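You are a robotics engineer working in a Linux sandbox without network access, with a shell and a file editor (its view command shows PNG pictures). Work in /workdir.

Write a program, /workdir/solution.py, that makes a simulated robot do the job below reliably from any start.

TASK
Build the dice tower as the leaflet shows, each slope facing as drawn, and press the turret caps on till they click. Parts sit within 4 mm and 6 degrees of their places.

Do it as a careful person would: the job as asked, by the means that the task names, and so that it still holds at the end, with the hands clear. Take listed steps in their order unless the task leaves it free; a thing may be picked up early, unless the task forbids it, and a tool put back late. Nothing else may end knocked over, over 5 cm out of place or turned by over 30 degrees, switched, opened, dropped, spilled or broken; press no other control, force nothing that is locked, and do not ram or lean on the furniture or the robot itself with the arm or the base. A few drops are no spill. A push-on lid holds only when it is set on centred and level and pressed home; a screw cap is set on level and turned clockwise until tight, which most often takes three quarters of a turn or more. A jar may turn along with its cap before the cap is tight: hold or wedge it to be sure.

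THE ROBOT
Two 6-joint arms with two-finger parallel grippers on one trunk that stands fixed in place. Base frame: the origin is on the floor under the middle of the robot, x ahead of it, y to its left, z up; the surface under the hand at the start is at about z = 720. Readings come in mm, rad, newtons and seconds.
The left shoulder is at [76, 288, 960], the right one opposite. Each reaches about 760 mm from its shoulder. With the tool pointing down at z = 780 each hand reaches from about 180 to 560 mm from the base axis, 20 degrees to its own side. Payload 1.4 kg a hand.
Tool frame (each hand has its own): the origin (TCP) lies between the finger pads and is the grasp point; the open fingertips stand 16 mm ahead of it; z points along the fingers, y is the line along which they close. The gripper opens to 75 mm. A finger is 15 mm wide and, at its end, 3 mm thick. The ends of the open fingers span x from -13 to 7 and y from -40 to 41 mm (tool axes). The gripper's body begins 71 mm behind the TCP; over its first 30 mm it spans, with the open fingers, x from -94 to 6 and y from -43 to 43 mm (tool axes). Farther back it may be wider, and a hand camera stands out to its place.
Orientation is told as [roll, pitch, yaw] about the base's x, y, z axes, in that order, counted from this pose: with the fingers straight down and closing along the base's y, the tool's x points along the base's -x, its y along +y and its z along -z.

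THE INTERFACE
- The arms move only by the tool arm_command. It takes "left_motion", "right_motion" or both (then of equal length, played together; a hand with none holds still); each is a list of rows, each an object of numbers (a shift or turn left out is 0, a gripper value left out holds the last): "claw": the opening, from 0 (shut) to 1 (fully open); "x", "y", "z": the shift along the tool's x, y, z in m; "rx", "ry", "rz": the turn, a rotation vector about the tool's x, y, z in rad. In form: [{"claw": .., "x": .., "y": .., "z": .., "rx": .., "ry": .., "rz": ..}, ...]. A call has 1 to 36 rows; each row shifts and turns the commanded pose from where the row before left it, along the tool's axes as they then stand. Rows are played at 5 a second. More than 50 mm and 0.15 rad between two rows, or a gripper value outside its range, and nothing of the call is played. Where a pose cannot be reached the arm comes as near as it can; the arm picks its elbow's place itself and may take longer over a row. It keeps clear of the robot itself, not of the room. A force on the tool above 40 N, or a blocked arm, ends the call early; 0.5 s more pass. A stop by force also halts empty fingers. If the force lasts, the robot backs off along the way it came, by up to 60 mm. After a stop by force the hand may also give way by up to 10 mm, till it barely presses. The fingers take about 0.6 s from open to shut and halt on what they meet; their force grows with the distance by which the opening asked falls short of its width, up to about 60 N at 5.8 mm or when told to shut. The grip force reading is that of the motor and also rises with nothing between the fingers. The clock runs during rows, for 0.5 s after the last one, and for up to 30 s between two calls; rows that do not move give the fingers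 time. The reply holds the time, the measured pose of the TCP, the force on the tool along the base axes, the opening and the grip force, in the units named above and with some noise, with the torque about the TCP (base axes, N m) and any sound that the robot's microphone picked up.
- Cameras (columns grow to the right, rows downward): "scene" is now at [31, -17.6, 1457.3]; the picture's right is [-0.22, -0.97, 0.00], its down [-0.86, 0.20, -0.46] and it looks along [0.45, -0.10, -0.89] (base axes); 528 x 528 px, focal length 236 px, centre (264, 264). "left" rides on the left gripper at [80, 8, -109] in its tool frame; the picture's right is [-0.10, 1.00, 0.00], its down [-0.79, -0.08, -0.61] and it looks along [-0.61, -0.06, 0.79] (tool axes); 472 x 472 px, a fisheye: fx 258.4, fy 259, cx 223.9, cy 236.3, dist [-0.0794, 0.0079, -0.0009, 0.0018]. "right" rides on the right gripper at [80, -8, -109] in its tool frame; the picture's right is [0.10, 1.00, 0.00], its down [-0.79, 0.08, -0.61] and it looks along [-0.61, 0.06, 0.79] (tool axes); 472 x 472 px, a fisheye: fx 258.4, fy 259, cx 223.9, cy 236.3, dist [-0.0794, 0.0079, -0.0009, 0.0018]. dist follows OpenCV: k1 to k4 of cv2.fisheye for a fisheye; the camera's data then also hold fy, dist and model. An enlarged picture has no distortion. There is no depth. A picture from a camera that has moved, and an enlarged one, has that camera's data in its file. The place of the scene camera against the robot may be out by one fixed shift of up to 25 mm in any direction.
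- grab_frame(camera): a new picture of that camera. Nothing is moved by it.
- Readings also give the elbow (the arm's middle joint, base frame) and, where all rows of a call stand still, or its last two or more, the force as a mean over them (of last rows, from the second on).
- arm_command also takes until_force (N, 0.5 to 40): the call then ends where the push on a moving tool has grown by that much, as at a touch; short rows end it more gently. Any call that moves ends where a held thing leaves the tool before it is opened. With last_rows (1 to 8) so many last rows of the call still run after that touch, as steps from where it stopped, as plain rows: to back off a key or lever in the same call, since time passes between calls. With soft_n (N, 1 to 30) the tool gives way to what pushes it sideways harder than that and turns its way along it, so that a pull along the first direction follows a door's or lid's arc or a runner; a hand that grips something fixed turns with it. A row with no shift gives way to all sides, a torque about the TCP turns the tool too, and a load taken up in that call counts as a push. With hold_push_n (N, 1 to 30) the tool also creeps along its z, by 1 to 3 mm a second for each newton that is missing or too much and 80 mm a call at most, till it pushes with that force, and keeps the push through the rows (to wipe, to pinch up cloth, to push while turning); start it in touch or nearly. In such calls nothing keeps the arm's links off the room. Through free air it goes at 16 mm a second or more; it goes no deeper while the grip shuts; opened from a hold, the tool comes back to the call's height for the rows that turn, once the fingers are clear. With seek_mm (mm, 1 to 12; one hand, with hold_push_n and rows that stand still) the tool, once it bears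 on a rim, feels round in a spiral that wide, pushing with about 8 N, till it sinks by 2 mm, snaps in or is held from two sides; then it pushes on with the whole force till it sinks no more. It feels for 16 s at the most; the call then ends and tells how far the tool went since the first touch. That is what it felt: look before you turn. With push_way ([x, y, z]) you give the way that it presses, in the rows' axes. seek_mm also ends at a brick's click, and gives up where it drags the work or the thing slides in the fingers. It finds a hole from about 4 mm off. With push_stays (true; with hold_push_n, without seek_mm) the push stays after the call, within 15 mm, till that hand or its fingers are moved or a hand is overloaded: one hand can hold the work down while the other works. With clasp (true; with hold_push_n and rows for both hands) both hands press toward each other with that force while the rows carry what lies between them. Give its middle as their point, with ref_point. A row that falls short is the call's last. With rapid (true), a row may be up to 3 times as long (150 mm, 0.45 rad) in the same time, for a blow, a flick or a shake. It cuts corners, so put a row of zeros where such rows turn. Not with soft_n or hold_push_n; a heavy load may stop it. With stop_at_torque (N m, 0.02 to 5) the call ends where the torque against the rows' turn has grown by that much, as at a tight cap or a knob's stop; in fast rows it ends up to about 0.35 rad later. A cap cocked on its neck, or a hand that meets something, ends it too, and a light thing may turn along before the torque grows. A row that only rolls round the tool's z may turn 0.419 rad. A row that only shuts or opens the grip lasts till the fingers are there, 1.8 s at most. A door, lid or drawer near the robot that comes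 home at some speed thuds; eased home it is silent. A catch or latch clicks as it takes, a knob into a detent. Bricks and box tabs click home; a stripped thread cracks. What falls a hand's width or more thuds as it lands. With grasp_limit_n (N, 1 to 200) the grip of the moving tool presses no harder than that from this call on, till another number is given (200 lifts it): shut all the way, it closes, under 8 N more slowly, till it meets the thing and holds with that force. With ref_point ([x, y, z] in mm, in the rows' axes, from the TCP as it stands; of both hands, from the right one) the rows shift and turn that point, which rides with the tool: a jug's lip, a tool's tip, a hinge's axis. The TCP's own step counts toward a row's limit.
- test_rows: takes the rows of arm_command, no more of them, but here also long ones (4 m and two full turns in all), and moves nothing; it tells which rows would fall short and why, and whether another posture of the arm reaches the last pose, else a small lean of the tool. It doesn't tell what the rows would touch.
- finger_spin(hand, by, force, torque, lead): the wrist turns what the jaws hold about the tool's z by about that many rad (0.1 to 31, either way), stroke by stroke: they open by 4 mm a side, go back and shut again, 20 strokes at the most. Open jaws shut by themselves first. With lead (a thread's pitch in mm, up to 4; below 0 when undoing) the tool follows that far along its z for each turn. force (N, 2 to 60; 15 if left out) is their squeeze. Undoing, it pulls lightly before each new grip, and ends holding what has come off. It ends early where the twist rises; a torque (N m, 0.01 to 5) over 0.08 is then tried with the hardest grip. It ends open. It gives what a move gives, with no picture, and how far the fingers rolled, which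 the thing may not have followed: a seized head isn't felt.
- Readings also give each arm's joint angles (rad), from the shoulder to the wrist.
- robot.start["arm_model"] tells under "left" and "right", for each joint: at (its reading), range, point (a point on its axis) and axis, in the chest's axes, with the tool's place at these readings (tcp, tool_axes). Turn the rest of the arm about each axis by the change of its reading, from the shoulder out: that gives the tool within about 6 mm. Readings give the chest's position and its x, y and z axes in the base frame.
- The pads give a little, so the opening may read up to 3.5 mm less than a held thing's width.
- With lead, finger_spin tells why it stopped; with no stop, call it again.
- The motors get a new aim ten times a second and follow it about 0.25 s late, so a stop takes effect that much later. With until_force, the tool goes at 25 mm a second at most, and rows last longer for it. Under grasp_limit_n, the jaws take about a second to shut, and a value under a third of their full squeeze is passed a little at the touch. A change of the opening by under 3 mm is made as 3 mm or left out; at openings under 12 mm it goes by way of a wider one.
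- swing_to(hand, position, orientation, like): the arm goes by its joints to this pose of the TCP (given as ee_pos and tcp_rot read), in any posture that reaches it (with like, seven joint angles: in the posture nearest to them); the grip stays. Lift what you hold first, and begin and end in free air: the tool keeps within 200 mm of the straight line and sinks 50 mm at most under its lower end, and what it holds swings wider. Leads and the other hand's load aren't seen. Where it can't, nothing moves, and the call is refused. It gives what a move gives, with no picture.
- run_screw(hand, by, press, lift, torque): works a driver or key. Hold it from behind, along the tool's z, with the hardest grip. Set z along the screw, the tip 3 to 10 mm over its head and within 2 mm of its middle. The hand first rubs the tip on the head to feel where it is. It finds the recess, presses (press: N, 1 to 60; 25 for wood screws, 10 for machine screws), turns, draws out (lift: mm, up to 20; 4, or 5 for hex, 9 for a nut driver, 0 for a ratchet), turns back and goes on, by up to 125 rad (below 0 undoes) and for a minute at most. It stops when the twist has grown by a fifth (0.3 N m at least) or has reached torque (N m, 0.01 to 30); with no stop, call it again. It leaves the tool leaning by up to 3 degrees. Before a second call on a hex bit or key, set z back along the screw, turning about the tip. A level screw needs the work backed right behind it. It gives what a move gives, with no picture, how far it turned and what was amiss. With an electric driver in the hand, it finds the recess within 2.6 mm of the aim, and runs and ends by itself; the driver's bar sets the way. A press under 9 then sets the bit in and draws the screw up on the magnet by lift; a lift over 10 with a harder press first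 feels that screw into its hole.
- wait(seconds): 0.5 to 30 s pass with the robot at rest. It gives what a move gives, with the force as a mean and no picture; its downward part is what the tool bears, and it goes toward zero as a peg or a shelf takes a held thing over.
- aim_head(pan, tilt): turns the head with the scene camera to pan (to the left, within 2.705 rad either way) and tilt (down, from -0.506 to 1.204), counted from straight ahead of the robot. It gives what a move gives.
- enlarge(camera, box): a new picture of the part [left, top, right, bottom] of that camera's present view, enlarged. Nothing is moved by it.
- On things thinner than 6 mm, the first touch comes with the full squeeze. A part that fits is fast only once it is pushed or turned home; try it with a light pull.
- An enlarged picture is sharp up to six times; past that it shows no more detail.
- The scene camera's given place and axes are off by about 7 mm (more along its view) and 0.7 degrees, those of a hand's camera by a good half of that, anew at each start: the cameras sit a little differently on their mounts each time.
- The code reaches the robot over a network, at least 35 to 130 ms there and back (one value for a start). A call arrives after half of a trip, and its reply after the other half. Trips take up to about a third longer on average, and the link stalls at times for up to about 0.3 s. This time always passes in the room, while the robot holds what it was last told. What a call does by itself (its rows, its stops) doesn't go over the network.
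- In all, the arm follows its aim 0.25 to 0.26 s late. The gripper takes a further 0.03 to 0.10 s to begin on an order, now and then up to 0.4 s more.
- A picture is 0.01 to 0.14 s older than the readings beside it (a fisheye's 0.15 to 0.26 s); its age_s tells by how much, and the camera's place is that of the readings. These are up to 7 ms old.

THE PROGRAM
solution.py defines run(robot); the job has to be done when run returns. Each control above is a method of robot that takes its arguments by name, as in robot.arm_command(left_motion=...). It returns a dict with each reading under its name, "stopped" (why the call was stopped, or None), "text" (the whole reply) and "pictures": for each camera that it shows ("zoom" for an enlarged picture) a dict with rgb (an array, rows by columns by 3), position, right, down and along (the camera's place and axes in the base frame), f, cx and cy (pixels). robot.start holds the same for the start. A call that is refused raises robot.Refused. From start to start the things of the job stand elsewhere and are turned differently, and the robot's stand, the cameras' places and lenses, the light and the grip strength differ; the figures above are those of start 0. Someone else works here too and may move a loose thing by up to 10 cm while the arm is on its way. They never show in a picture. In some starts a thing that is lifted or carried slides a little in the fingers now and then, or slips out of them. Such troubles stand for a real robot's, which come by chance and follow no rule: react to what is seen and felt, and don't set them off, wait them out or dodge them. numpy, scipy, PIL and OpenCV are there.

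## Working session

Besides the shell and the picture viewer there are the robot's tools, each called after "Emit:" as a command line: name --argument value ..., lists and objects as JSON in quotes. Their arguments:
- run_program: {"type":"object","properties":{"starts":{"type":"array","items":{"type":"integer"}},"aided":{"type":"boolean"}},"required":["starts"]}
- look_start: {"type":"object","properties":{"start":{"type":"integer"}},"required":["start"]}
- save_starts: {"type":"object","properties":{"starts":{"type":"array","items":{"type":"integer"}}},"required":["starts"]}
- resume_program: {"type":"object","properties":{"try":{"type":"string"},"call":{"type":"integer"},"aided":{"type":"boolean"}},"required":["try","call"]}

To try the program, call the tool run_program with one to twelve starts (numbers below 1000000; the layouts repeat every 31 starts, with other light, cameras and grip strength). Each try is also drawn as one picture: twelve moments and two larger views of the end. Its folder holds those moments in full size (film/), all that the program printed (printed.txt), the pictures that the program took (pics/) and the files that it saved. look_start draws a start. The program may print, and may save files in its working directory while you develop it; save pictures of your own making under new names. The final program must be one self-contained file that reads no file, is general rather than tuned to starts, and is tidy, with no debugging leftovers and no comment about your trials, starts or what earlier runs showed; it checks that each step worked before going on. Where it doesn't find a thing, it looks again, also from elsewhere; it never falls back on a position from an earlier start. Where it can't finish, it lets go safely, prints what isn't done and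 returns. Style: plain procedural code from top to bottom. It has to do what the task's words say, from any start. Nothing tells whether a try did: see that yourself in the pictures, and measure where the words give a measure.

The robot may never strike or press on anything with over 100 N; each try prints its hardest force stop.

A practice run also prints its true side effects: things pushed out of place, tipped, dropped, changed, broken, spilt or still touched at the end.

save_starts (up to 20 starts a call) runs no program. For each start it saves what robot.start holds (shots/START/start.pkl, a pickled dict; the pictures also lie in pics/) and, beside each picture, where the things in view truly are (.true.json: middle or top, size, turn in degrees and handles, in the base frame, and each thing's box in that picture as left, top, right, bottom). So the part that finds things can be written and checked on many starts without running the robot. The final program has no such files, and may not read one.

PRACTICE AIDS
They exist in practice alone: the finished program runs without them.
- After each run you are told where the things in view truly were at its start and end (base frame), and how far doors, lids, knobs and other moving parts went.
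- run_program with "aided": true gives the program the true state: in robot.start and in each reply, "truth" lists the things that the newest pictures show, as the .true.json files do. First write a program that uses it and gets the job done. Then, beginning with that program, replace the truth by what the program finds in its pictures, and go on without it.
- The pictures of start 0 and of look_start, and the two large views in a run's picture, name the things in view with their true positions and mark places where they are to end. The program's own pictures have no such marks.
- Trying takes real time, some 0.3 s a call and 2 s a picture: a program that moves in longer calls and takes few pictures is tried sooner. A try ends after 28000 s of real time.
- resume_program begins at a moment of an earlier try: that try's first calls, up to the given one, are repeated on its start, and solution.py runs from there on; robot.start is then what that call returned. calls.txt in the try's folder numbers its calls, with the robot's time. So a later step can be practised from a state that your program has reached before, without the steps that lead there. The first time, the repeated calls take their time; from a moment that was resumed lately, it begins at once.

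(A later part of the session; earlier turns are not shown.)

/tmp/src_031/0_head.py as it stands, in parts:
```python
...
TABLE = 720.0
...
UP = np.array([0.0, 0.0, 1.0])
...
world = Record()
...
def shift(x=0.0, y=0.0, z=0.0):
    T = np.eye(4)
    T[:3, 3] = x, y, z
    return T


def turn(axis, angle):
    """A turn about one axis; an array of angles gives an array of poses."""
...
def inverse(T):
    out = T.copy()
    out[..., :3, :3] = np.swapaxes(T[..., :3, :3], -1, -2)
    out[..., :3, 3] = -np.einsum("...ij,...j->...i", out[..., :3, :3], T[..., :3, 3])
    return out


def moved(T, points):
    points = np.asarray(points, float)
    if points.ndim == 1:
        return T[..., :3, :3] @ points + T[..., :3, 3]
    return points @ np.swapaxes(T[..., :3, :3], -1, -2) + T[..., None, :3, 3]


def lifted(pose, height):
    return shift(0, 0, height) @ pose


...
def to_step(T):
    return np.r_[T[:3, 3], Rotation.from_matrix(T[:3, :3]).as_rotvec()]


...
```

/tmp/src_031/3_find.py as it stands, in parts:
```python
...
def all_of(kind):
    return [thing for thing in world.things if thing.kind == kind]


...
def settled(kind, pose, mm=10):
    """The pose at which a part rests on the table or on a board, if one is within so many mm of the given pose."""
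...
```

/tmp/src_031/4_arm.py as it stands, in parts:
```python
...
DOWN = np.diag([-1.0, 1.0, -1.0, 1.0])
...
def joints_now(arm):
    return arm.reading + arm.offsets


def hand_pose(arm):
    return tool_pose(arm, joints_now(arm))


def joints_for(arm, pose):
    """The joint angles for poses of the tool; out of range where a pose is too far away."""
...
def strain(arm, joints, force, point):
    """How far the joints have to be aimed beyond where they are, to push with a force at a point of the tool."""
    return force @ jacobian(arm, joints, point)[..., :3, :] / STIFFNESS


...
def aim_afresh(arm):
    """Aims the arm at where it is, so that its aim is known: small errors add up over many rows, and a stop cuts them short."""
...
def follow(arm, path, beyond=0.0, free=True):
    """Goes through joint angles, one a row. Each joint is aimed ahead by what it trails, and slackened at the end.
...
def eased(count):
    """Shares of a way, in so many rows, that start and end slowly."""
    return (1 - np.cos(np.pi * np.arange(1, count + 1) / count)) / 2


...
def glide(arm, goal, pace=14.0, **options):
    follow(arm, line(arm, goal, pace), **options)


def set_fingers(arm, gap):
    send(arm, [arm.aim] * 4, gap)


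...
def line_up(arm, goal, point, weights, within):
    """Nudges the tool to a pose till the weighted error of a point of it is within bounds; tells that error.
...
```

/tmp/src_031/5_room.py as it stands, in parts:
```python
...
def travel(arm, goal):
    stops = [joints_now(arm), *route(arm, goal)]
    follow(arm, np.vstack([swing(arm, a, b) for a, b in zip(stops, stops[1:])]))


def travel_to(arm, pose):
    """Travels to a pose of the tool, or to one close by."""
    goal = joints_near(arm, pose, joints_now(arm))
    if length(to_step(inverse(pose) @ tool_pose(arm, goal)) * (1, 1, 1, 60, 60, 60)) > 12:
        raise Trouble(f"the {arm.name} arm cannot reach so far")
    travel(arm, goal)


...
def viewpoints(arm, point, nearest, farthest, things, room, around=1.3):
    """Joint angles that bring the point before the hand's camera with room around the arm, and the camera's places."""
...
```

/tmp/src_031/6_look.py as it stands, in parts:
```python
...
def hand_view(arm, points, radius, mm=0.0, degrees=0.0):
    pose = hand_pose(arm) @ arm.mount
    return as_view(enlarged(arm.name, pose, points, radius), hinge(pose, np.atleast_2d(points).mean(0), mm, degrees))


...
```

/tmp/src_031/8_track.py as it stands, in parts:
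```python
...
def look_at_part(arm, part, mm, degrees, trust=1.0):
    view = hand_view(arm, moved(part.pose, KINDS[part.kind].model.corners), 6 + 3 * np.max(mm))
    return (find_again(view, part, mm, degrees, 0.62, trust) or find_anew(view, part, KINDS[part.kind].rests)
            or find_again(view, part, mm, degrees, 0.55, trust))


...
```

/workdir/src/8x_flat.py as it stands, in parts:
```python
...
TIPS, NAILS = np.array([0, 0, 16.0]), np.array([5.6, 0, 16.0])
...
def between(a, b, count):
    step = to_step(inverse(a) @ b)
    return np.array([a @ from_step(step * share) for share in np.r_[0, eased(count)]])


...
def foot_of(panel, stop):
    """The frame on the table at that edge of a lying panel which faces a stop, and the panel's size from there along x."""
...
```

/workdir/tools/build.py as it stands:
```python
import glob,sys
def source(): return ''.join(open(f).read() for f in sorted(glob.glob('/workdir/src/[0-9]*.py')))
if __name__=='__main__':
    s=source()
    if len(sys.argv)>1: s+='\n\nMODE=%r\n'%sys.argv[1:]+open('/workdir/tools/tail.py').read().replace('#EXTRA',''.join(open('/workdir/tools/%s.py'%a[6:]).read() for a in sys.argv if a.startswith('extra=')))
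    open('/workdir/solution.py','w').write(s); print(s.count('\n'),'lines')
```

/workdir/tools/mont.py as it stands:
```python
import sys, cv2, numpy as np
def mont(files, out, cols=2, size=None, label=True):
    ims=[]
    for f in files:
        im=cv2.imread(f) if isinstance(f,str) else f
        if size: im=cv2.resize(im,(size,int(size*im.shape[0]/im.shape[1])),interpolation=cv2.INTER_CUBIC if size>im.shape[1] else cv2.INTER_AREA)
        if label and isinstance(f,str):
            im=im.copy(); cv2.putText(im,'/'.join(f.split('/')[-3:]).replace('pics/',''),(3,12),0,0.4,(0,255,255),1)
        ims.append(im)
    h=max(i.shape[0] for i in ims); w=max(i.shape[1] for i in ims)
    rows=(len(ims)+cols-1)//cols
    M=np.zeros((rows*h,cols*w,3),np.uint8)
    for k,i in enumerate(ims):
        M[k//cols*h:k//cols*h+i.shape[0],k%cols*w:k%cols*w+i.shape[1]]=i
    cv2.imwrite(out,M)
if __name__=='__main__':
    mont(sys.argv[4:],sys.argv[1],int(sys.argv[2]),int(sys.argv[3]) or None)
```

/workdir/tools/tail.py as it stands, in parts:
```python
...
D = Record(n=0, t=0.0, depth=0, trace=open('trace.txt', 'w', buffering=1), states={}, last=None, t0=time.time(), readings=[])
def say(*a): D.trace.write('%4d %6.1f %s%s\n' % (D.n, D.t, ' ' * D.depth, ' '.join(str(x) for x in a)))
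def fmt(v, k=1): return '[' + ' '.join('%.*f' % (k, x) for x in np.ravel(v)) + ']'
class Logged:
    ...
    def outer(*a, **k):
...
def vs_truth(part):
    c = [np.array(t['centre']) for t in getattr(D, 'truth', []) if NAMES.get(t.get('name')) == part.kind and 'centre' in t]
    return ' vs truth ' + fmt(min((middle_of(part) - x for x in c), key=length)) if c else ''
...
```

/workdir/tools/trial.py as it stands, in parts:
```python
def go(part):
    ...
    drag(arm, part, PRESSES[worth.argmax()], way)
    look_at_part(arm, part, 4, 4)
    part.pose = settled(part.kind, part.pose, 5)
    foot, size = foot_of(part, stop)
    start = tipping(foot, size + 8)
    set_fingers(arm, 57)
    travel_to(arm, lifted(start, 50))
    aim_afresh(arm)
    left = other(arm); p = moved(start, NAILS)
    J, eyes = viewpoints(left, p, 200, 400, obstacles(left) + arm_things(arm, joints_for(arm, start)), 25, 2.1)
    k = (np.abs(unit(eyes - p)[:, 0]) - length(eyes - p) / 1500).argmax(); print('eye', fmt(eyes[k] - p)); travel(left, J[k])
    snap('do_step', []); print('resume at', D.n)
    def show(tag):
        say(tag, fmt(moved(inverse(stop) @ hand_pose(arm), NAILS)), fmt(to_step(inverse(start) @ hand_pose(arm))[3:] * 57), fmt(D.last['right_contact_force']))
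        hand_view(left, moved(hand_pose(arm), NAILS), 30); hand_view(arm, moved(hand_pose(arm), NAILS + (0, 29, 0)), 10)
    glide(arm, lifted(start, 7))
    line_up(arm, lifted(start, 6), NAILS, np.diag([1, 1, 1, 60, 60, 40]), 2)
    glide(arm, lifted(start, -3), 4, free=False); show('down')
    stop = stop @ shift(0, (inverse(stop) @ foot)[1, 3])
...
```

Emit:
resume_program --try "026_start67" --call 68 --aided true

```text
start 67: the program ran to its end; ended at 183 s after 14 calls; force stops 0; side effects: none; picture: runs/035_start67/film.png
truly, at the start (base frame, mm): dice tower base middle [589.0, -4.0, 792.0], turned 72.0 degrees; dice ramp middle [362.0, 478.0, 742.0], turned -176.0 degrees; dice chute middle [360.0, 305.0, 750.0], turned 169.0 degrees; dice chute middle [392.0, 69.0, 742.0], turned -22.0 degrees; corner post middle [343.0, -240.0, 813.0], turned -91.0 degrees; corner post middle [342.0, -295.0, 813.0], turned -91.0 degrees; corner post middle [341.0, -350.0, 813.0], turned -91.0 degrees; corner post middle [339.0, -405.0, 813.0], turned -91.0 degrees; wall panel middle [523.0, -244.0, 794.0], turned -1.0 degrees; wall panel middle [521.0, -354.0, 794.0], turned -1.0 degrees; gate panel middle [519.0, -409.0, 794.0], turned -1.0 degrees; window panel middle [522.0, -299.0, 794.0], turned -1.0 degrees; tower crown middle [553.0, 291.0, 741.0], turned 82.0 degrees; end fence middle [407.0, -281.0, 745.0], turned -91.0 degrees; turret cap middle [430.0, 350.0, 739.0], turned -30.0 degrees; turret cap middle [652.0, 184.0, 731.0], turned 51.0 degrees
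truly, at the end (base frame, mm): dice tower base middle [589.0, -4.0, 792.0], turned 72.0 degrees; dice ramp middle [362.0, 478.0, 742.0], turned -176.0 degrees; dice chute middle [360.0, 305.0, 750.0], turned 169.0 degrees; dice chute middle [392.0, 69.0, 742.0], turned -22.0 degrees; corner post middle [343.0, -240.0, 813.0], turned -91.0 degrees; corner post middle [341.0, -350.0, 813.0], turned -91.0 degrees; corner post middle [339.0, -405.0, 813.0], turned -91.0 degrees; wall panel middle [411.0, -130.0, 722.0], turned 0.0 degrees; wall panel middle [521.0, -354.0, 794.0], turned -1.0 degrees; gate panel middle [519.0, -409.0, 794.0], turned -1.0 degrees; window panel middle [522.0, -299.0, 794.0], turned -1.0 degrees; tower crown middle [553.0, 291.0, 741.0], turned 82.0 degrees; end fence middle [407.0, -281.0, 745.0], turned -91.0 degrees; turret cap middle [742.0, 326.0, 731.0], turned 0.0 degrees; turret cap middle [430.0, 350.0, 739.0], turned -30.0 degrees; turret cap middle [652.0, 184.0, 731.0], turned 51.0 degrees
Traceback (most recent call last):
  File "solution.py", line 2597, in run
    try: _run(Logged(robot))
         ~~~~^^^^^^^^^^^^^^^
  File "solution.py", line 2594, in _run
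    exec(open('/workdir/tools/trial.py').read(), globals(), dict(part=part))
    ~~~~^^^^^^^^^^^^^^^^^^^^^^^^^^^^^^^^^^^^^^^^^^^^^^^^^^^^^^^^^^^^^^^^^^^^
  File "<string>", line 41, in <module>
  File "<string>", line 21, in go
ValueError: attempt to get argmax of an empty sequence

calls 82 sim 183.3 real 22 cpu 3
```

```bash
cd /workdir; cut -c1-230 runs/035_start67/trace.txt | tail -8; python3 tools/mont.py v/a.png 4 350 $(ls runs/035_start67/pics/*zoom.png | tail -10)
```

```text
         ~~~~^^^^^^^^^^^^^^^
  File "solution.py", line 2594, in _run
    exec(open('/workdir/tools/trial.py').read(), globals(), dict(part=part))
    ~~~~^^^^^^^^^^^^^^^^^^^^^^^^^^^^^^^^^^^^^^^^^^^^^^^^^^^^^^^^^^^^^^^^^^^^
  File "<string>", line 41, in <module>
  File "<string>", line 21, in go
ValueError: attempt to get argmax of an empty sequence
```

View /workdir/v/a.png

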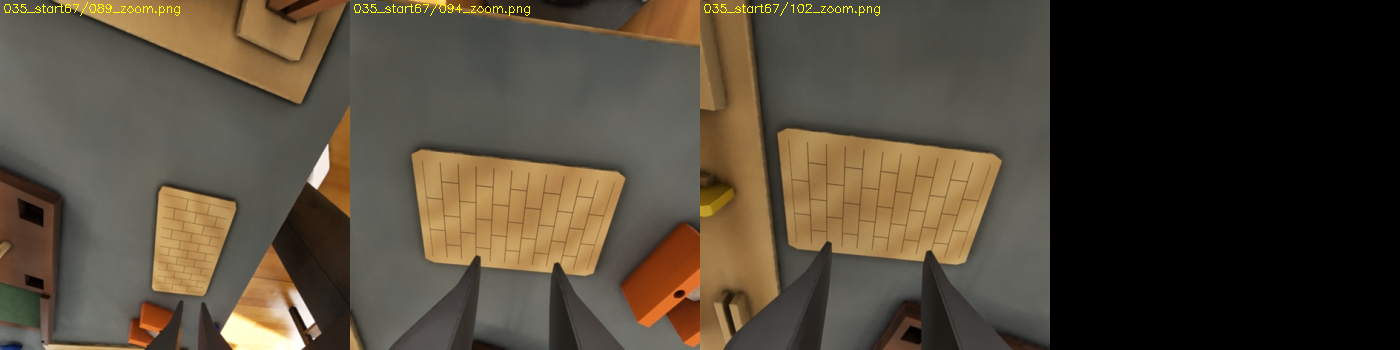

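```bash
cd /workdir; python3 - <<'E'
import re
s=open('tools/trial.py').read()
s='\n'.join(l for l in s.split('\n') if not any(w in l for w in ('left = other','viewpoints(','travel(left')))
s=s.replace("hand_view(left, moved(hand_pose(arm), NAILS), 30); ","hand_view(arm, moved(hand_pose(arm), NAILS), 45); ")
open('tools/trial.py','w').write(s)
E
python3 tools/build.py extra=flat resume=026_start67:68
```

```text
2600 lines
```

Emit:
resume_program --try "026_start67" --call 68 --aided true

```text
start 67: the program ran to its end; ended at 199 s after 31 calls; force stops 0; side effects: none; picture: runs/036_start67/film.png
truly, at the start (base frame, mm): dice tower base middle [589.0, -4.0, 792.0], turned 72.0 degrees; dice ramp middle [362.0, 478.0, 742.0], turned -176.0 degrees; dice chute middle [360.0, 305.0, 750.0], turned 169.0 degrees; dice chute middle [392.0, 69.0, 742.0], turned -22.0 degrees; corner post middle [343.0, -240.0, 813.0], turned -91.0 degrees; corner post middle [342.0, -295.0, 813.0], turned -91.0 degrees; corner post middle [341.0, -350.0, 813.0], turned -91.0 degrees; corner post middle [339.0, -405.0, 813.0], turned -91.0 degrees; wall panel middle [523.0, -244.0, 794.0], turned -1.0 degrees; wall panel middle [521.0, -354.0, 794.0], turned -1.0 degrees; gate panel middle [519.0, -409.0, 794.0], turned -1.0 degrees; window panel middle [522.0, -299.0, 794.0], turned -1.0 degrees; tower crown middle [553.0, 291.0, 741.0], turned 82.0 degrees; end fence middle [407.0, -281.0, 745.0], turned -91.0 degrees; turret cap middle [430.0, 350.0, 739.0], turned -30.0 degrees; turret cap middle [652.0, 184.0, 731.0], turned 51.0 degrees
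truly, at the end (base frame, mm): dice tower base middle [589.0, -4.0, 792.0], turned 72.0 degrees; dice ramp middle [362.0, 478.0, 742.0], turned -176.0 degrees; dice chute middle [360.0, 305.0, 750.0], turned 169.0 degrees; dice chute middle [392.0, 69.0, 742.0], turned -22.0 degrees; corner post middle [343.0, -240.0, 813.0], turned -91.0 degrees; corner post middle [341.0, -350.0, 813.0], turned -91.0 degrees; corner post middle [339.0, -405.0, 813.0], turned -91.0 degrees; wall panel middle [411.0, -140.0, 722.0], turned -2.0 degrees; wall panel middle [521.0, -354.0, 794.0], turned -1.0 degrees; gate panel middle [519.0, -409.0, 794.0], turned -1.0 degrees; tower crown middle [553.0, 291.0, 741.0], turned 82.0 degrees; end fence middle [407.0, -281.0, 745.0], turned -91.0 degrees; turret cap middle [742.0, 326.0, 731.0], turned 0.0 degrees; turret cap middle [430.0, 350.0, 739.0], turned -30.0 degrees; turret cap middle [652.0, 184.0, 731.0], turned 51.0 degrees; turret cap middle [293.0, 76.0, 731.0], turned -95.0 degrees
resume at 82
calls 99 sim 198.8 real 41 cpu 3
```

```bash
cd /workdir; cut -c1-230 runs/036_start67/trace.txt | tail -6; python3 tools/mont.py v/a.png 4 350 $(ls runs/036_start67/pics/*zoom.png | tail -10)
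```

```text
  84  187.1 = line_up 0.75 in 1
  85  189.2 down [146.4 7.4 2.9] [0.4 -0.3 0.3] [-0.7 -0.4 3.5]
  88  192.1 pushed [130.0 2.3 4.4] [-1.0 0.7 2.0] [-0.5 -0.4 0.0]
  91  194.3 arc [121.3 5.7 6.6] [-1.4 2.2 1.6] [0.8 2.9 1.0]
  94  196.6 arc [114.3 7.1 13.6] [-1.7 3.3 1.6] [2.1 0.4 -0.2]
  97  198.8 arc [111.2 8.0 28.9] [-1.9 3.4 1.6] [1.1 0.6 -0.3]
```

View /workdir/v/a.png

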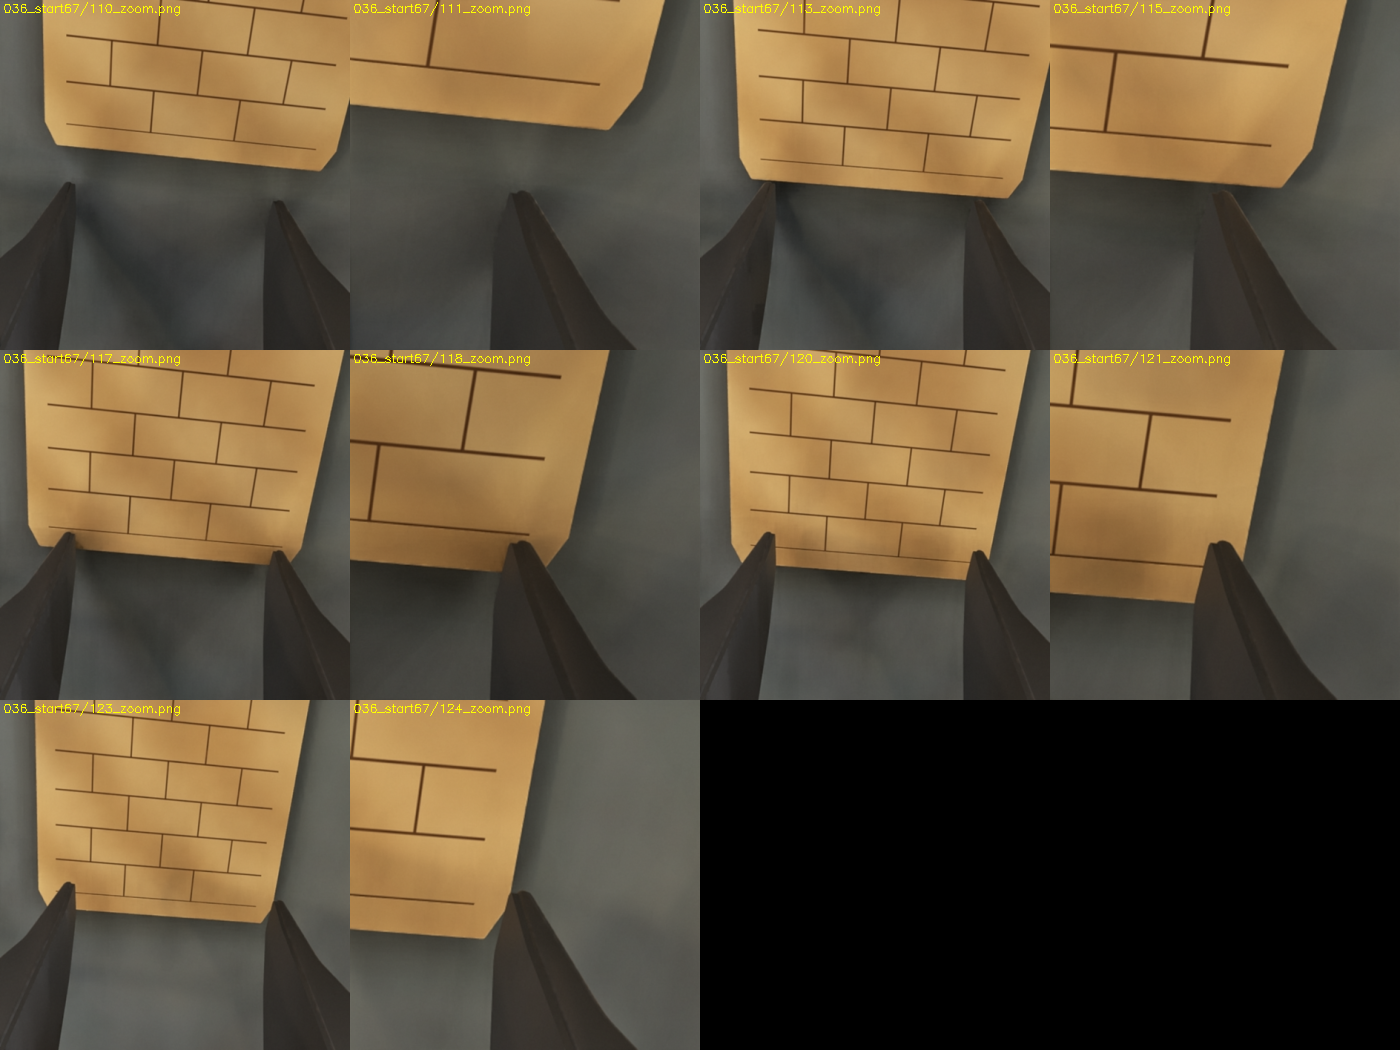

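```bash
cd /workdir; cat > tools/trial.py <<'E'
def attempt(part, name, hand, gap, force, top=30):
    arm = world.arms[1]
    nail = inverse(hand)[:3, 3]
    rack = all_of('rack')[0]
    stop = rack.pose @ shift(72, 120) @ turn(Z, np.pi / 2); stop[2, 3] = TABLE
    def tipping(foot, size, angle=0.0): return foot @ shift(2 + (size - 2) * np.cos(angle), 0, (size - 2) * np.sin(angle)) @ hand
    foot, size = foot_of(part, stop)
    set_fingers(arm, gap)
    travel_to(arm, lifted(tipping(foot, size + 6), 50))
    aim_afresh(arm)
    look_at_part(arm, part, 4, 4); part.pose = settled(part.kind, part.pose, 5)
    foot, size = foot_of(part, stop)
    start = tipping(foot, size + 6)
    def show(tag):
        say(tag, fmt(moved(inverse(stop) @ hand_pose(arm), nail)), fmt(to_step(inverse(start) @ hand_pose(arm))[3:] * 57), fmt(D.last['right_contact_force']))
    glide(arm, lifted(start, 7))
    line_up(arm, lifted(start, 6), nail, np.diag([1, 1, 1, 60, 60, 40]), 2)
    glide(arm, lifted(start, -3), 4, free=False); show('down')
    stop = stop @ shift(0, (inverse(stop) @ foot)[1, 3])
    feet = between(foot, stop, 6)
    path = joints_for(arm, tipping(feet, size))
    forces = -force * eased(7)[:, None] * feet[:, :3, 0] - 1.5 * UP
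    follow(arm, path, strain(arm, path, forces[:, None], nail)[:, 0], free=False); show('pushed')
    x, y, z = moved(inverse(stop) @ hand_pose(arm), nail)
    here = stop @ shift(x - size, y, z)
    for a, b in ((0, top), (top, 0)):
        angles = np.radians(a + (b - a) * eased(12))
        path = joints_for(arm, np.array([tipping(here, size, angle) for angle in angles]))
        forces = -force * (np.outer(np.cos(angles), stop[:3, 0]) + np.outer(np.sin(angles), UP))
        follow(arm, path, strain(arm, path, forces[:, None], nail)[:, 0], free=False); show('arc')
        if b:
            tip = moved(inverse(here @ shift(2)) @ hand_pose(arm), nail)
            hand_view(arm, moved(hand_pose(arm), nail), 25)
            print(name, force, 'angle, radius', fmt((np.degrees(np.arctan2(tip[2], tip[0])), np.hypot(tip[0], tip[2]))), vs_truth(part))
            if np.hypot(tip[0], tip[2]) < size - 7: break
    follow(arm, [joints_now(arm)], free=False)
    glide(arm, shift(*4 * stop[:3, 0]) @ lifted(hand_pose(arm), 2), 8, free=False)
    glide(arm, lifted(hand_pose(arm), 40), 8, free=False)
def pad(alpha, gap, s=1): return turn(Y, alpha) @ turn(Z, s * np.pi / 2) @ DOWN @ shift(0, s * gap / 2, -16)
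attempt(part, 'front0', DOWN @ shift(*-NAILS), 57, 2.5)
attempt(part, 'pad.2', pad(0.2, 40, -1), 40, 2.5)
attempt(part, 'pad.1', pad(0.1, 70, -1), 70, 2.5)
attempt(part, 'pad.45', pad(0.45, 20, -1), 20, 2.5)
E
python3 tools/build.py extra=flat resume=036_start67:82
```

```text
2600 lines
```

Emit:
resume_program --try "036_start67" --call 82 --aided true

```text
start 67: the program ran to its end; ended at 278 s after 50 calls; force stops 0; side effects: none; picture: runs/037_start67/film.png
truly, at the start (base frame, mm): dice tower base middle [589.0, -4.0, 792.0], turned 72.0 degrees; dice ramp middle [362.0, 478.0, 742.0], turned -176.0 degrees; dice chute middle [360.0, 305.0, 750.0], turned 169.0 degrees; dice chute middle [392.0, 69.0, 742.0], turned -22.0 degrees; corner post middle [343.0, -240.0, 813.0], turned -91.0 degrees; corner post middle [342.0, -295.0, 813.0], turned -91.0 degrees; corner post middle [341.0, -350.0, 813.0], turned -91.0 degrees; corner post middle [339.0, -405.0, 813.0], turned -91.0 degrees; wall panel middle [523.0, -244.0, 794.0], turned -1.0 degrees; wall panel middle [521.0, -354.0, 794.0], turned -1.0 degrees; gate panel middle [519.0, -409.0, 794.0], turned -1.0 degrees; window panel middle [522.0, -299.0, 794.0], turned -1.0 degrees; tower crown middle [553.0, 291.0, 741.0], turned 82.0 degrees; end fence middle [407.0, -281.0, 745.0], turned -91.0 degrees; turret cap middle [430.0, 350.0, 739.0], turned -30.0 degrees; turret cap middle [652.0, 184.0, 731.0], turned 51.0 degrees
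truly, at the end (base frame, mm): dice tower base middle [589.0, -4.0, 792.0], turned 72.0 degrees; dice ramp middle [362.0, 478.0, 742.0], turned -176.0 degrees; dice chute middle [360.0, 305.0, 750.0], turned 169.0 degrees; dice chute middle [392.0, 69.0, 742.0], turned -22.0 degrees; corner post middle [343.0, -241.0, 813.0], turned -91.0 degrees; corner post middle [342.0, -296.0, 813.0], turned -91.0 degrees; corner post middle [341.0, -351.0, 813.0], turned -91.0 degrees; corner post middle [339.0, -406.0, 813.0], turned -91.0 degrees; wall panel middle [412.0, -141.0, 722.0], turned -1.0 degrees; wall panel middle [521.0, -355.0, 794.0], turned -1.0 degrees; gate panel middle [519.0, -410.0, 794.0], turned -1.0 degrees; window panel middle [522.0, -300.0, 794.0], turned -1.0 degrees; tower crown middle [553.0, 291.0, 741.0], turned 82.0 degrees; end fence middle [407.0, -283.0, 745.0], turned -91.0 degrees; turret cap middle [742.0, 326.0, 731.0], turned 0.0 degrees; turret cap middle [430.0, 350.0, 739.0], turned -30.0 degrees
front0 2.5 angle, radius [30.0 117.1]  vs truth [-5.1 7.0 0.0]
pad.2 2.5 angle, radius [31.0 116.7]  vs truth [-4.3 -3.3 0.0]
pad.1 2.5 angle, radius [29.5 126.4]  vs truth [-3.7 7.3 -30.0]
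pad.45 2.5 angle, radius [31.0 119.7]  vs truth [-3.5 -2.5 0.0]
calls 132 sim 278.4 real 105 cpu 3
```

```bash
cd /workdir; cut -c1-230 runs/037_start67/trace.txt | grep -v '= '; python3 tools/mont.py v/a.png 4 350 $(ls runs/037_start67/pics/*zoom.png | tail -8)
```

```text
  88  192.7 down [144.6 9.5 0.2] [0.1 -0.1 -0.1] [-1.0 -0.3 2.8]
  89  195.4 pushed [141.2 2.8 0.1] [-0.4 -0.2 0.7] [0.2 3.4 3.8]
  90  199.2 arc [111.6 10.4 58.7] [-2.2 2.2 1.9] [-0.4 0.7 -1.3]
 100  216.6 down [134.5 6.4 0.5] [-0.2 -0.2 0.0] [-0.2 -0.4 2.2]
 101  219.3 pushed [132.7 0.7 0.5] [0.0 0.1 0.3] [1.4 2.4 1.7]
 102  223.1 arc [101.7 5.1 60.6] [2.5 1.3 0.3] [-1.3 -0.8 0.2]
 113  238.8 down [134.6 5.8 0.2] [-0.1 -0.4 0.1] [0.3 0.7 0.2]
 114  241.5 pushed [131.7 1.5 -0.4] [0.5 0.2 0.1] [1.5 1.7 0.8]
 115  245.3 arc [110.7 0.5 61.8] [1.1 0.1 0.3] [0.1 2.5 1.0]
 117  249.1 arc [125.2 2.1 -0.1] [0.9 0.4 0.7] [-0.2 0.6 2.6]
 126  266.2 down [132.0 6.7 2.0] [0.1 0.1 -0.0] [0.0 0.9 1.8]
 127  268.9 pushed [130.9 1.2 2.1] [0.5 0.7 -0.3] [-1.8 0.8 1.8]
 128  272.7 arc [102.5 2.2 63.8] [2.3 1.2 -0.3] [0.3 -1.0 -0.6]
```

View /workdir/v/a.png

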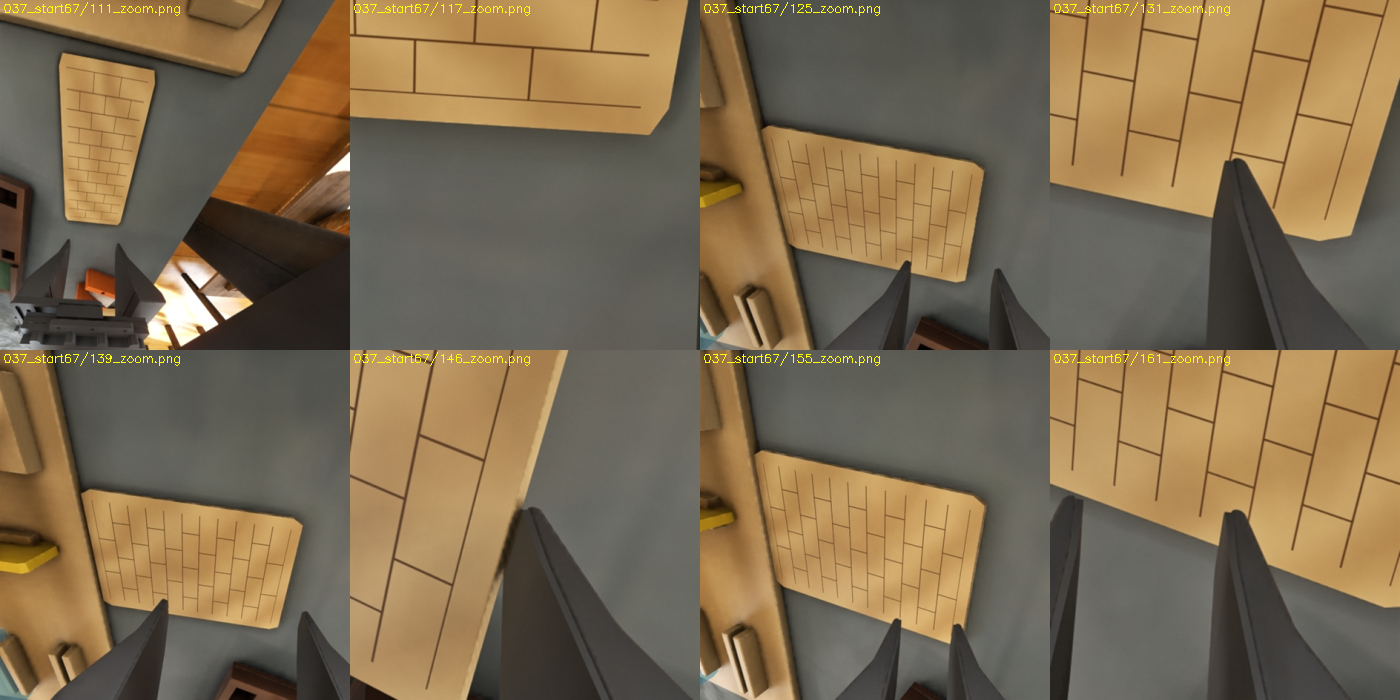

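```bash
cd /workdir; cat > tools/trial.py <<'E'
def attempt(part, name, hand, gap, force, top=92, off=0):
    arm = world.arms[1]
    nail = inverse(hand)[:3, 3]
    rack = all_of('rack')[0]
    stop = rack.pose @ shift(72, 120) @ turn(Z, np.pi / 2); stop[2, 3] = TABLE
    def tipping(foot, size, angle=0.0): return foot @ shift(3 + (size - 3) * np.cos(angle), 0, size * np.sin(angle)) @ hand
    foot, size = foot_of(part, stop)
    set_fingers(arm, gap)
    travel_to(arm, lifted(tipping(foot, size + 6), 50))
    aim_afresh(arm)
    look_at_part(arm, part, 4, 4); part.pose = settled(part.kind, part.pose, 5)
    foot, size = foot_of(part, stop)
    start = tipping(foot, size + 5)
    def show(tag):
        say(tag, fmt(moved(inverse(stop) @ hand_pose(arm), nail)), fmt(to_step(inverse(start) @ hand_pose(arm))[3:] * 57), fmt(D.last['right_contact_force']))
    say('foot', fmt(to_step(inverse(stop) @ foot) * (1, 1, 1, 57, 57, 57)))
    glide(arm, lifted(start, 7))
    line_up(arm, lifted(start, 6), nail, np.diag([1, 1, 1, 60, 60, 40]), 2)
    glide(arm, lifted(start, -3), 4, free=False); show('down')
    stop = stop @ shift(0, (inverse(stop) @ foot)[1, 3])
    feet = np.r_[between(foot, stop, 8), [stop @ shift(0, y) for y in (4, 4, -4, -4, 3, 3, -2, -2, 0)]]
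    path = joints_for(arm, lifted(tipping(feet, size), moved(hand_pose(arm), nail)[2] - TABLE))
    forces = -force * np.minimum(np.arange(len(feet)) / 4, 1)[:, None] * feet[:, :3, 0] - 0.5 * UP
    follow(arm, path, strain(arm, path, forces[:, None], nail)[:, 0], free=False); show('pushed')
    for _ in range(2):
        x, y, z = moved(inverse(stop) @ hand_pose(arm), nail)
        path = joints_for(arm, np.array([tipping(stop @ shift(x - size, y, z), size) for y in (4, 4, -4, -4, 3, 3, -2, -2, 0)]))
        follow(arm, path, strain(arm, path, forces[-1], nail), free=False); show('pushed')
    x, y, z = moved(inverse(stop) @ hand_pose(arm), nail)
    here = stop @ shift(x - size, y, z)
    angles = np.radians(top * eased(size // 4))
    path = joints_for(arm, np.array([tipping(here, size, angle) for angle in angles]))
    forces = -force * (np.outer(np.cos(angles), stop[:3, 0]) + 0.6 * np.outer(np.sin(angles), UP))
    follow(arm, path, strain(arm, path, forces[:, None], nail)[:, 0], free=False); show('arc')
    tip = moved(inverse(here @ shift(3)) @ hand_pose(arm), nail)
    hand_view(arm, moved(hand_pose(arm), nail), 25)
    print(name, force, 'angle, radius', fmt((np.degrees(np.arctan2(tip[2], tip[0])), np.hypot(tip[0], tip[2]))), vs_truth(part))
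    follow(arm, [joints_now(arm)], free=False)
    glide(arm, lifted(hand_pose(arm), 25), 5, free=False)
    hand_view(arm, moved(hand_pose(arm), nail), 70)
    print('  released', vs_truth(part))
    glide(arm, shift(*stop[:3, 0] * 30) @ hand_pose(arm))
    glide(arm, shift(*stop[:3, 0] * 60) @ lifted(tipping(here, size, 1.57), -15))
    glide(arm, shift(*stop[:3, 0] * 85) @ lifted(tipping(here, size, 1.57), -10))
    glide(arm, lifted(hand_pose(arm), 25))
def pad(alpha, gap, s=1): return turn(Y, alpha) @ turn(Z, s * np.pi / 2) @ DOWN @ shift(0, s * gap / 2, -16)
attempt(part, 'pad.12', pad(0.12, 60, -1), 60, 2.5)
attempt(part, 'pad.2', pad(0.2, 40, -1), 40, 2.5)
attempt(part, 'pad.12', pad(0.12, 60, -1), 60, 1.7)
attempt(part, 'pad.35', pad(0.35, 30, -1), 30, 2.5)
E
python3 tools/build.py extra=flat resume=036_start67:82
```

```text
2600 lines
```

Emit:
resume_program --try "036_start67" --call 82 --aided true

```text
start 67: the program ran to its end; ended at 351 s after 78 calls; force stops 0; side effects: none; picture: runs/038_start67/film.png
truly, at the start (base frame, mm): dice tower base middle [589.0, -4.0, 792.0], turned 72.0 degrees; dice ramp middle [362.0, 478.0, 742.0], turned -176.0 degrees; dice chute middle [360.0, 305.0, 750.0], turned 169.0 degrees; dice chute middle [392.0, 69.0, 742.0], turned -22.0 degrees; corner post middle [343.0, -240.0, 813.0], turned -91.0 degrees; corner post middle [342.0, -295.0, 813.0], turned -91.0 degrees; corner post middle [341.0, -350.0, 813.0], turned -91.0 degrees; corner post middle [339.0, -405.0, 813.0], turned -91.0 degrees; wall panel middle [523.0, -244.0, 794.0], turned -1.0 degrees; wall panel middle [521.0, -354.0, 794.0], turned -1.0 degrees; gate panel middle [519.0, -409.0, 794.0], turned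 -1.0 degrees; window panel middle [522.0, -299.0, 794.0], turned -1.0 degrees; tower crown middle [553.0, 291.0, 741.0], turned 82.0 degrees; end fence middle [407.0, -281.0, 745.0], turned -91.0 degrees; turret cap middle [430.0, 350.0, 739.0], turned -30.0 degrees; turret cap middle [652.0, 184.0, 731.0], turned 51.0 degrees
truly, at the end (base frame, mm): dice tower base middle [589.0, -4.0, 792.0], turned 72.0 degrees; dice ramp middle [362.0, 478.0, 742.0], turned -176.0 degrees; dice chute middle [360.0, 305.0, 750.0], turned 169.0 degrees; dice chute middle [392.0, 69.0, 742.0], turned -22.0 degrees; corner post middle [340.0, -254.0, 813.0], turned -90.0 degrees; corner post middle [340.0, -309.0, 813.0], turned -90.0 degrees; corner post middle [340.0, -364.0, 813.0], turned -90.0 degrees; corner post middle [340.0, -419.0, 813.0], turned -90.0 degrees; wall panel middle [408.0, -149.0, 722.0], turned 0.0 degrees; wall panel middle [520.0, -369.0, 794.0], turned 0.0 degrees; gate panel middle [520.0, -424.0, 794.0], turned 0.0 degrees; window panel middle [520.0, -309.0, 794.0], turned 0.0 degrees; tower crown middle [553.0, 291.0, 741.0], turned 82.0 degrees; end fence middle [405.0, -294.0, 745.0], turned -90.0 degrees; turret cap middle [742.0, 326.0, 731.0], turned 0.0 degrees; turret cap middle [430.0, 350.0, 739.0], turned -30.0 degrees
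pad.12 2.5 angle, radius [92.7 129.7]  vs truth [-4.6 4.9 0.0]
  released  vs truth [-4.6 4.9 0.0]
pad.2 2.5 angle, radius [92.2 130.9]  vs truth [-2.8 0.8 0.0]
  released  vs truth [-2.8 0.8 0.0]
pad.12 1.7 angle, radius [92.3 130.2]  vs truth [-4.4 -2.5 0.0]
  released  vs truth [-4.4 -2.5 0.0]
pad.35 2.5 angle, radius [91.7 129.9]  vs truth [-2.4 3.7 0.0]
  released  vs truth [-2.4 3.7 0.0]
calls 160 sim 351.4 real 162 cpu 4
```

```bash
cd /workdir; cut -c1-230 runs/038_start67/trace.txt | grep -v '= '; python3 tools/mont.py v/a.png 6 230 $(ls runs/038_start67/pics/*zoom.png | tail -12)
```

```text
  86  191.5 foot [2.7 5.6 -0.0 0.0 0.0 1.4]
  88  195.7 down [141.5 8.3 0.1] [-0.3 -0.2 0.0] [-0.8 -1.0 2.3]
  89  200.6 pushed [126.7 -0.8 0.2] [0.9 0.5 1.5] [1.7 1.0 0.8]
  90  203.8 pushed [125.8 -0.0 0.3] [0.4 -0.2 1.6] [-1.0 1.7 -1.0]
  91  206.9 pushed [125.5 0.0 0.2] [0.2 -0.0 1.6] [1.8 3.4 0.8]
  93  215.4 arc [-10.6 -0.8 129.8] [0.8 0.3 1.5] [0.6 -0.9 0.4]
 105  231.9 foot [-4.5 7.0 0.0 0.0 0.0 0.3]
 108  237.8 down [133.1 6.9 0.7] [-0.1 -0.0 0.2] [-1.3 -0.2 2.3]
 109  242.7 pushed [124.5 1.1 1.4] [1.5 0.4 0.5] [-0.1 0.5 0.0]
 110  245.9 pushed [123.2 1.2 2.4] [0.5 0.3 0.6] [-1.2 0.7 0.6]
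 111  249.0 pushed [121.7 3.1 1.4] [0.4 0.5 0.5] [-1.2 2.5 -0.8]
 113  257.5 arc [-13.3 2.0 132.2] [0.7 0.1 0.6] [1.4 0.9 0.7]
 125  273.9 foot [-7.8 8.1 0.0 0.0 0.0 0.6]
 128  279.8 down [129.1 11.2 -0.1] [-0.0 0.0 -0.1] [-0.7 -0.6 2.4]
 129  284.7 pushed [125.9 2.0 0.5] [1.3 0.4 0.5] [1.4 1.2 1.3]
 130  287.9 pushed [122.4 0.1 0.2] [0.7 0.1 0.8] [-0.1 0.9 0.3]
 131  291.0 pushed [121.8 0.8 0.4] [0.4 -0.1 0.8] [-1.0 1.8 -0.2]
 133  299.5 arc [-13.3 1.6 130.5] [0.7 0.2 0.4] [-0.1 -0.4 0.3]
 145  316.0 foot [-8.6 7.8 0.0 0.0 0.0 0.8]
 147  320.1 down [128.8 10.1 1.5] [-0.2 0.0 -0.1] [-1.3 0.2 2.0]
 148  325.1 pushed [122.3 0.4 2.0] [1.6 0.9 0.3] [2.5 1.9 3.4]
 149  328.2 pushed [116.2 4.0 2.3] [1.1 0.7 0.6] [0.3 0.8 -0.3]
 150  331.3 pushed [115.2 0.7 2.8] [0.5 0.4 0.9] [1.1 1.6 -0.3]
 152  339.8 arc [-18.7 -0.4 132.7] [-0.1 0.4 0.9] [0.9 0.0 1.0]
```

View /workdir/v/a.png

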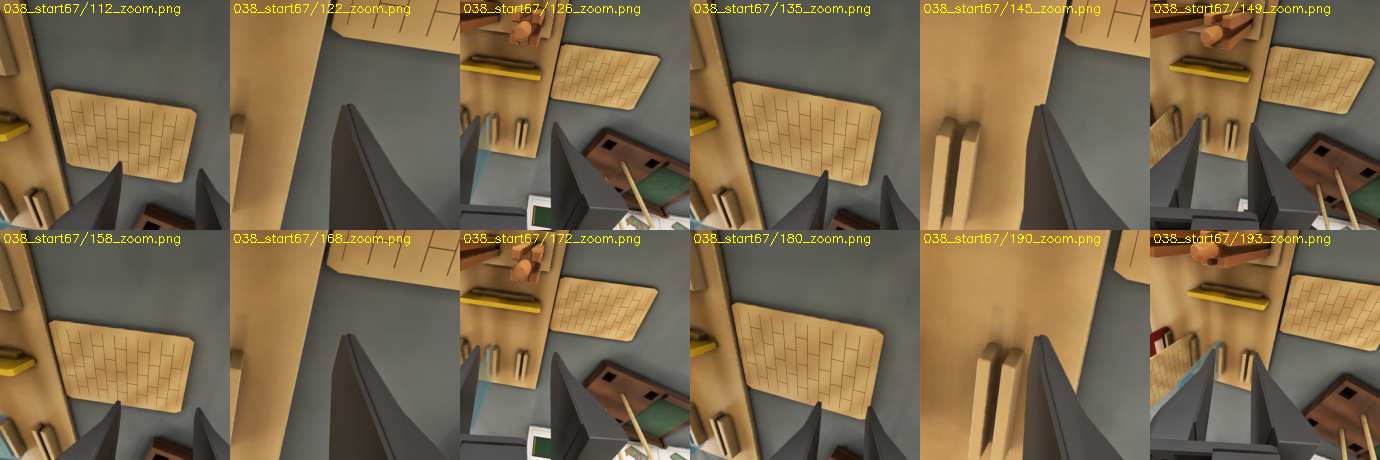

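```bash
cd /workdir; python3 - <<'E'
s=open('tools/trial.py').read()
a=s.index("    angles = np.radians(top * eased(size // 4))"); b=s.index("    follow(arm, [joints_now(arm)], free=False)")
s=s[:a]+'''    out = []
    for a, b in zip(STAGES_, STAGES_[1:]):
        angles = np.radians(a + (b - a) * eased(int((b - a) / 3) + 1))
        path = joints_for(arm, np.array([tipping(here, size, angle) for angle in angles]))
        forces = -force * (np.outer(np.cos(angles), stop[:3, 0]) + 0.6 * np.outer(np.sin(angles), UP))
        follow(arm, path, strain(arm, path, forces[:, None], nail)[:, 0], free=False); show('arc')
        tip = moved(inverse(here @ shift(3)) @ hand_pose(arm), nail)
        hand_view(arm, moved(hand_pose(arm), nail), 15)
        h = -float(vs_truth(part).split()[-1][:-1]) if vs_truth(part) else 0
        out.append(fmt((np.degrees(np.arctan2(tip[2], tip[0])), np.hypot(tip[0], tip[2]), h)))
        if h < 1: break
    print(name, force, *out)
'''+s[b:]
s=s.replace('for _ in range(2):','for _ in range(0):')
s=s[:s.index("attempt(part, 'pad.12'")]+'''globals().update(STAGES_=(0, 8, 25, 40, 55, 70, 82, 92))
attempt(part, 'pad.12', pad(0.12, 60, -1), 60, 2.5)
attempt(part, 'pad.09', pad(0.09, 75, -1), 75, 2.5)
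attempt(part, 'pad.2', pad(0.2, 40, -1), 40, 2.5)
'''
open('tools/trial.py','w').write(s)
E
python3 tools/build.py extra=flat resume=036_start67:82
```

```text
2600 lines
```

Emit:
resume_program --try "036_start67" --call 82 --aided true

```text
start 67: the program ran to its end; ended at 289 s after 62 calls; force stops 0; side effects: none; picture: runs/039_start67/film.png
truly, at the start (base frame, mm): dice tower base middle [589.0, -4.0, 792.0], turned 72.0 degrees; dice ramp middle [362.0, 478.0, 742.0], turned -176.0 degrees; dice chute middle [360.0, 305.0, 750.0], turned 169.0 degrees; dice chute middle [392.0, 69.0, 742.0], turned -22.0 degrees; corner post middle [343.0, -240.0, 813.0], turned -91.0 degrees; corner post middle [342.0, -295.0, 813.0], turned -91.0 degrees; corner post middle [341.0, -350.0, 813.0], turned -91.0 degrees; corner post middle [339.0, -405.0, 813.0], turned -91.0 degrees; wall panel middle [523.0, -244.0, 794.0], turned -1.0 degrees; wall panel middle [521.0, -354.0, 794.0], turned -1.0 degrees; gate panel middle [519.0, -409.0, 794.0], turned -1.0 degrees; window panel middle [522.0, -299.0, 794.0], turned -1.0 degrees; tower crown middle [553.0, 291.0, 741.0], turned 82.0 degrees; end fence middle [407.0, -281.0, 745.0], turned -91.0 degrees; turret cap middle [430.0, 350.0, 739.0], turned -30.0 degrees; turret cap middle [652.0, 184.0, 731.0], turned 51.0 degrees
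truly, at the end (base frame, mm): dice tower base middle [589.0, -4.0, 792.0], turned 72.0 degrees; dice ramp middle [362.0, 478.0, 742.0], turned -176.0 degrees; dice chute middle [360.0, 305.0, 750.0], turned 169.0 degrees; dice chute middle [392.0, 69.0, 742.0], turned -22.0 degrees; corner post middle [342.0, -245.0, 813.0], turned -91.0 degrees; corner post middle [341.0, -300.0, 813.0], turned -91.0 degrees; corner post middle [340.0, -355.0, 813.0], turned -91.0 degrees; corner post middle [339.0, -410.0, 813.0], turned -91.0 degrees; wall panel middle [412.0, -143.0, 722.0], turned -1.0 degrees; wall panel middle [520.0, -358.0, 794.0], turned -1.0 degrees; gate panel middle [519.0, -413.0, 794.0], turned -1.0 degrees; window panel middle [521.0, -303.0, 794.0], turned -1.0 degrees; tower crown middle [553.0, 291.0, 741.0], turned 82.0 degrees; end fence middle [407.0, -286.0, 745.0], turned -91.0 degrees; turret cap middle [742.0, 326.0, 731.0], turned 0.0 degrees; turret cap middle [430.0, 350.0, 739.0], turned -30.0 degrees
pad.12 2.5 [6.7 128.5 7.0] [24.9 129.6 27.0] [42.9 118.8 -0.0]
  released  vs truth [-4.2 4.9 0.0]
pad.09 2.5 [8.2 128.1 9.0] [25.7 128.9 27.0] [42.7 122.1 -0.0]
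  released  vs truth [-5.0 0.8 0.0]
pad.2 2.5 [8.7 127.7 9.0] [25.6 128.0 28.0] [43.1 123.1 -0.0]
  released  vs truth [-3.6 -0.9 0.0]
calls 144 sim 289.3 real 102 cpu 3
```

```bash
cd /workdir; cut -c1-230 runs/039_start67/trace.txt | grep -v '= '; python3 tools/mont.py v/a.png 6 230 $(ls runs/039_start67/pics/*zoom.png | tail -24)
```

```text
  86  191.6 foot [2.7 5.2 -0.0 0.0 0.0 1.4]
  88  195.7 down [141.2 8.4 0.1] [-0.1 -0.1 0.0] [-0.4 -1.0 3.5]
  89  200.7 pushed [126.6 -0.7 0.3] [0.9 0.5 1.6] [1.5 0.7 0.7]
  90  202.6 arc [124.3 0.3 15.3] [0.7 0.1 1.2] [0.2 3.1 -1.2]
  92  205.2 arc [114.2 -0.3 54.8] [0.4 -0.0 1.4] [0.5 2.6 -0.1]
  94  207.8 arc [83.7 1.6 81.1] [2.4 1.0 1.4] [0.9 -0.5 -0.7]
 106  224.6 foot [-3.5 7.0 0.0 0.0 0.0 0.4]
 108  228.9 down [133.5 8.7 -0.3] [0.0 0.1 0.1] [-0.6 -1.8 1.7]
 109  233.9 pushed [125.5 0.6 -0.1] [1.3 0.2 0.6] [0.2 1.3 1.2]
 110  235.8 arc [122.4 0.1 18.3] [0.6 -0.0 0.2] [1.7 3.6 -1.1]
 112  238.4 arc [111.7 -0.1 55.8] [0.4 -0.2 0.7] [0.6 2.8 1.4]
 114  241.0 arc [85.3 1.7 82.7] [2.0 0.4 0.3] [0.6 -0.2 -0.6]
 126  258.1 foot [-7.2 5.8 0.0 0.0 0.0 0.2]
 130  265.3 down [130.9 5.8 0.4] [-0.1 0.1 0.1] [-1.9 -1.5 2.9]
 131  270.3 pushed [124.0 -0.3 1.2] [1.5 0.7 0.0] [-0.2 2.1 -0.8]
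 132  272.2 arc [120.2 -0.6 20.4] [0.7 0.0 0.1] [1.3 3.8 0.3]
 134  274.8 arc [109.4 -0.2 56.5] [0.4 0.2 0.3] [-0.2 1.3 0.6]
 136  277.4 arc [83.8 -0.7 85.3] [2.0 0.6 -0.1] [0.2 0.5 0.5]
```

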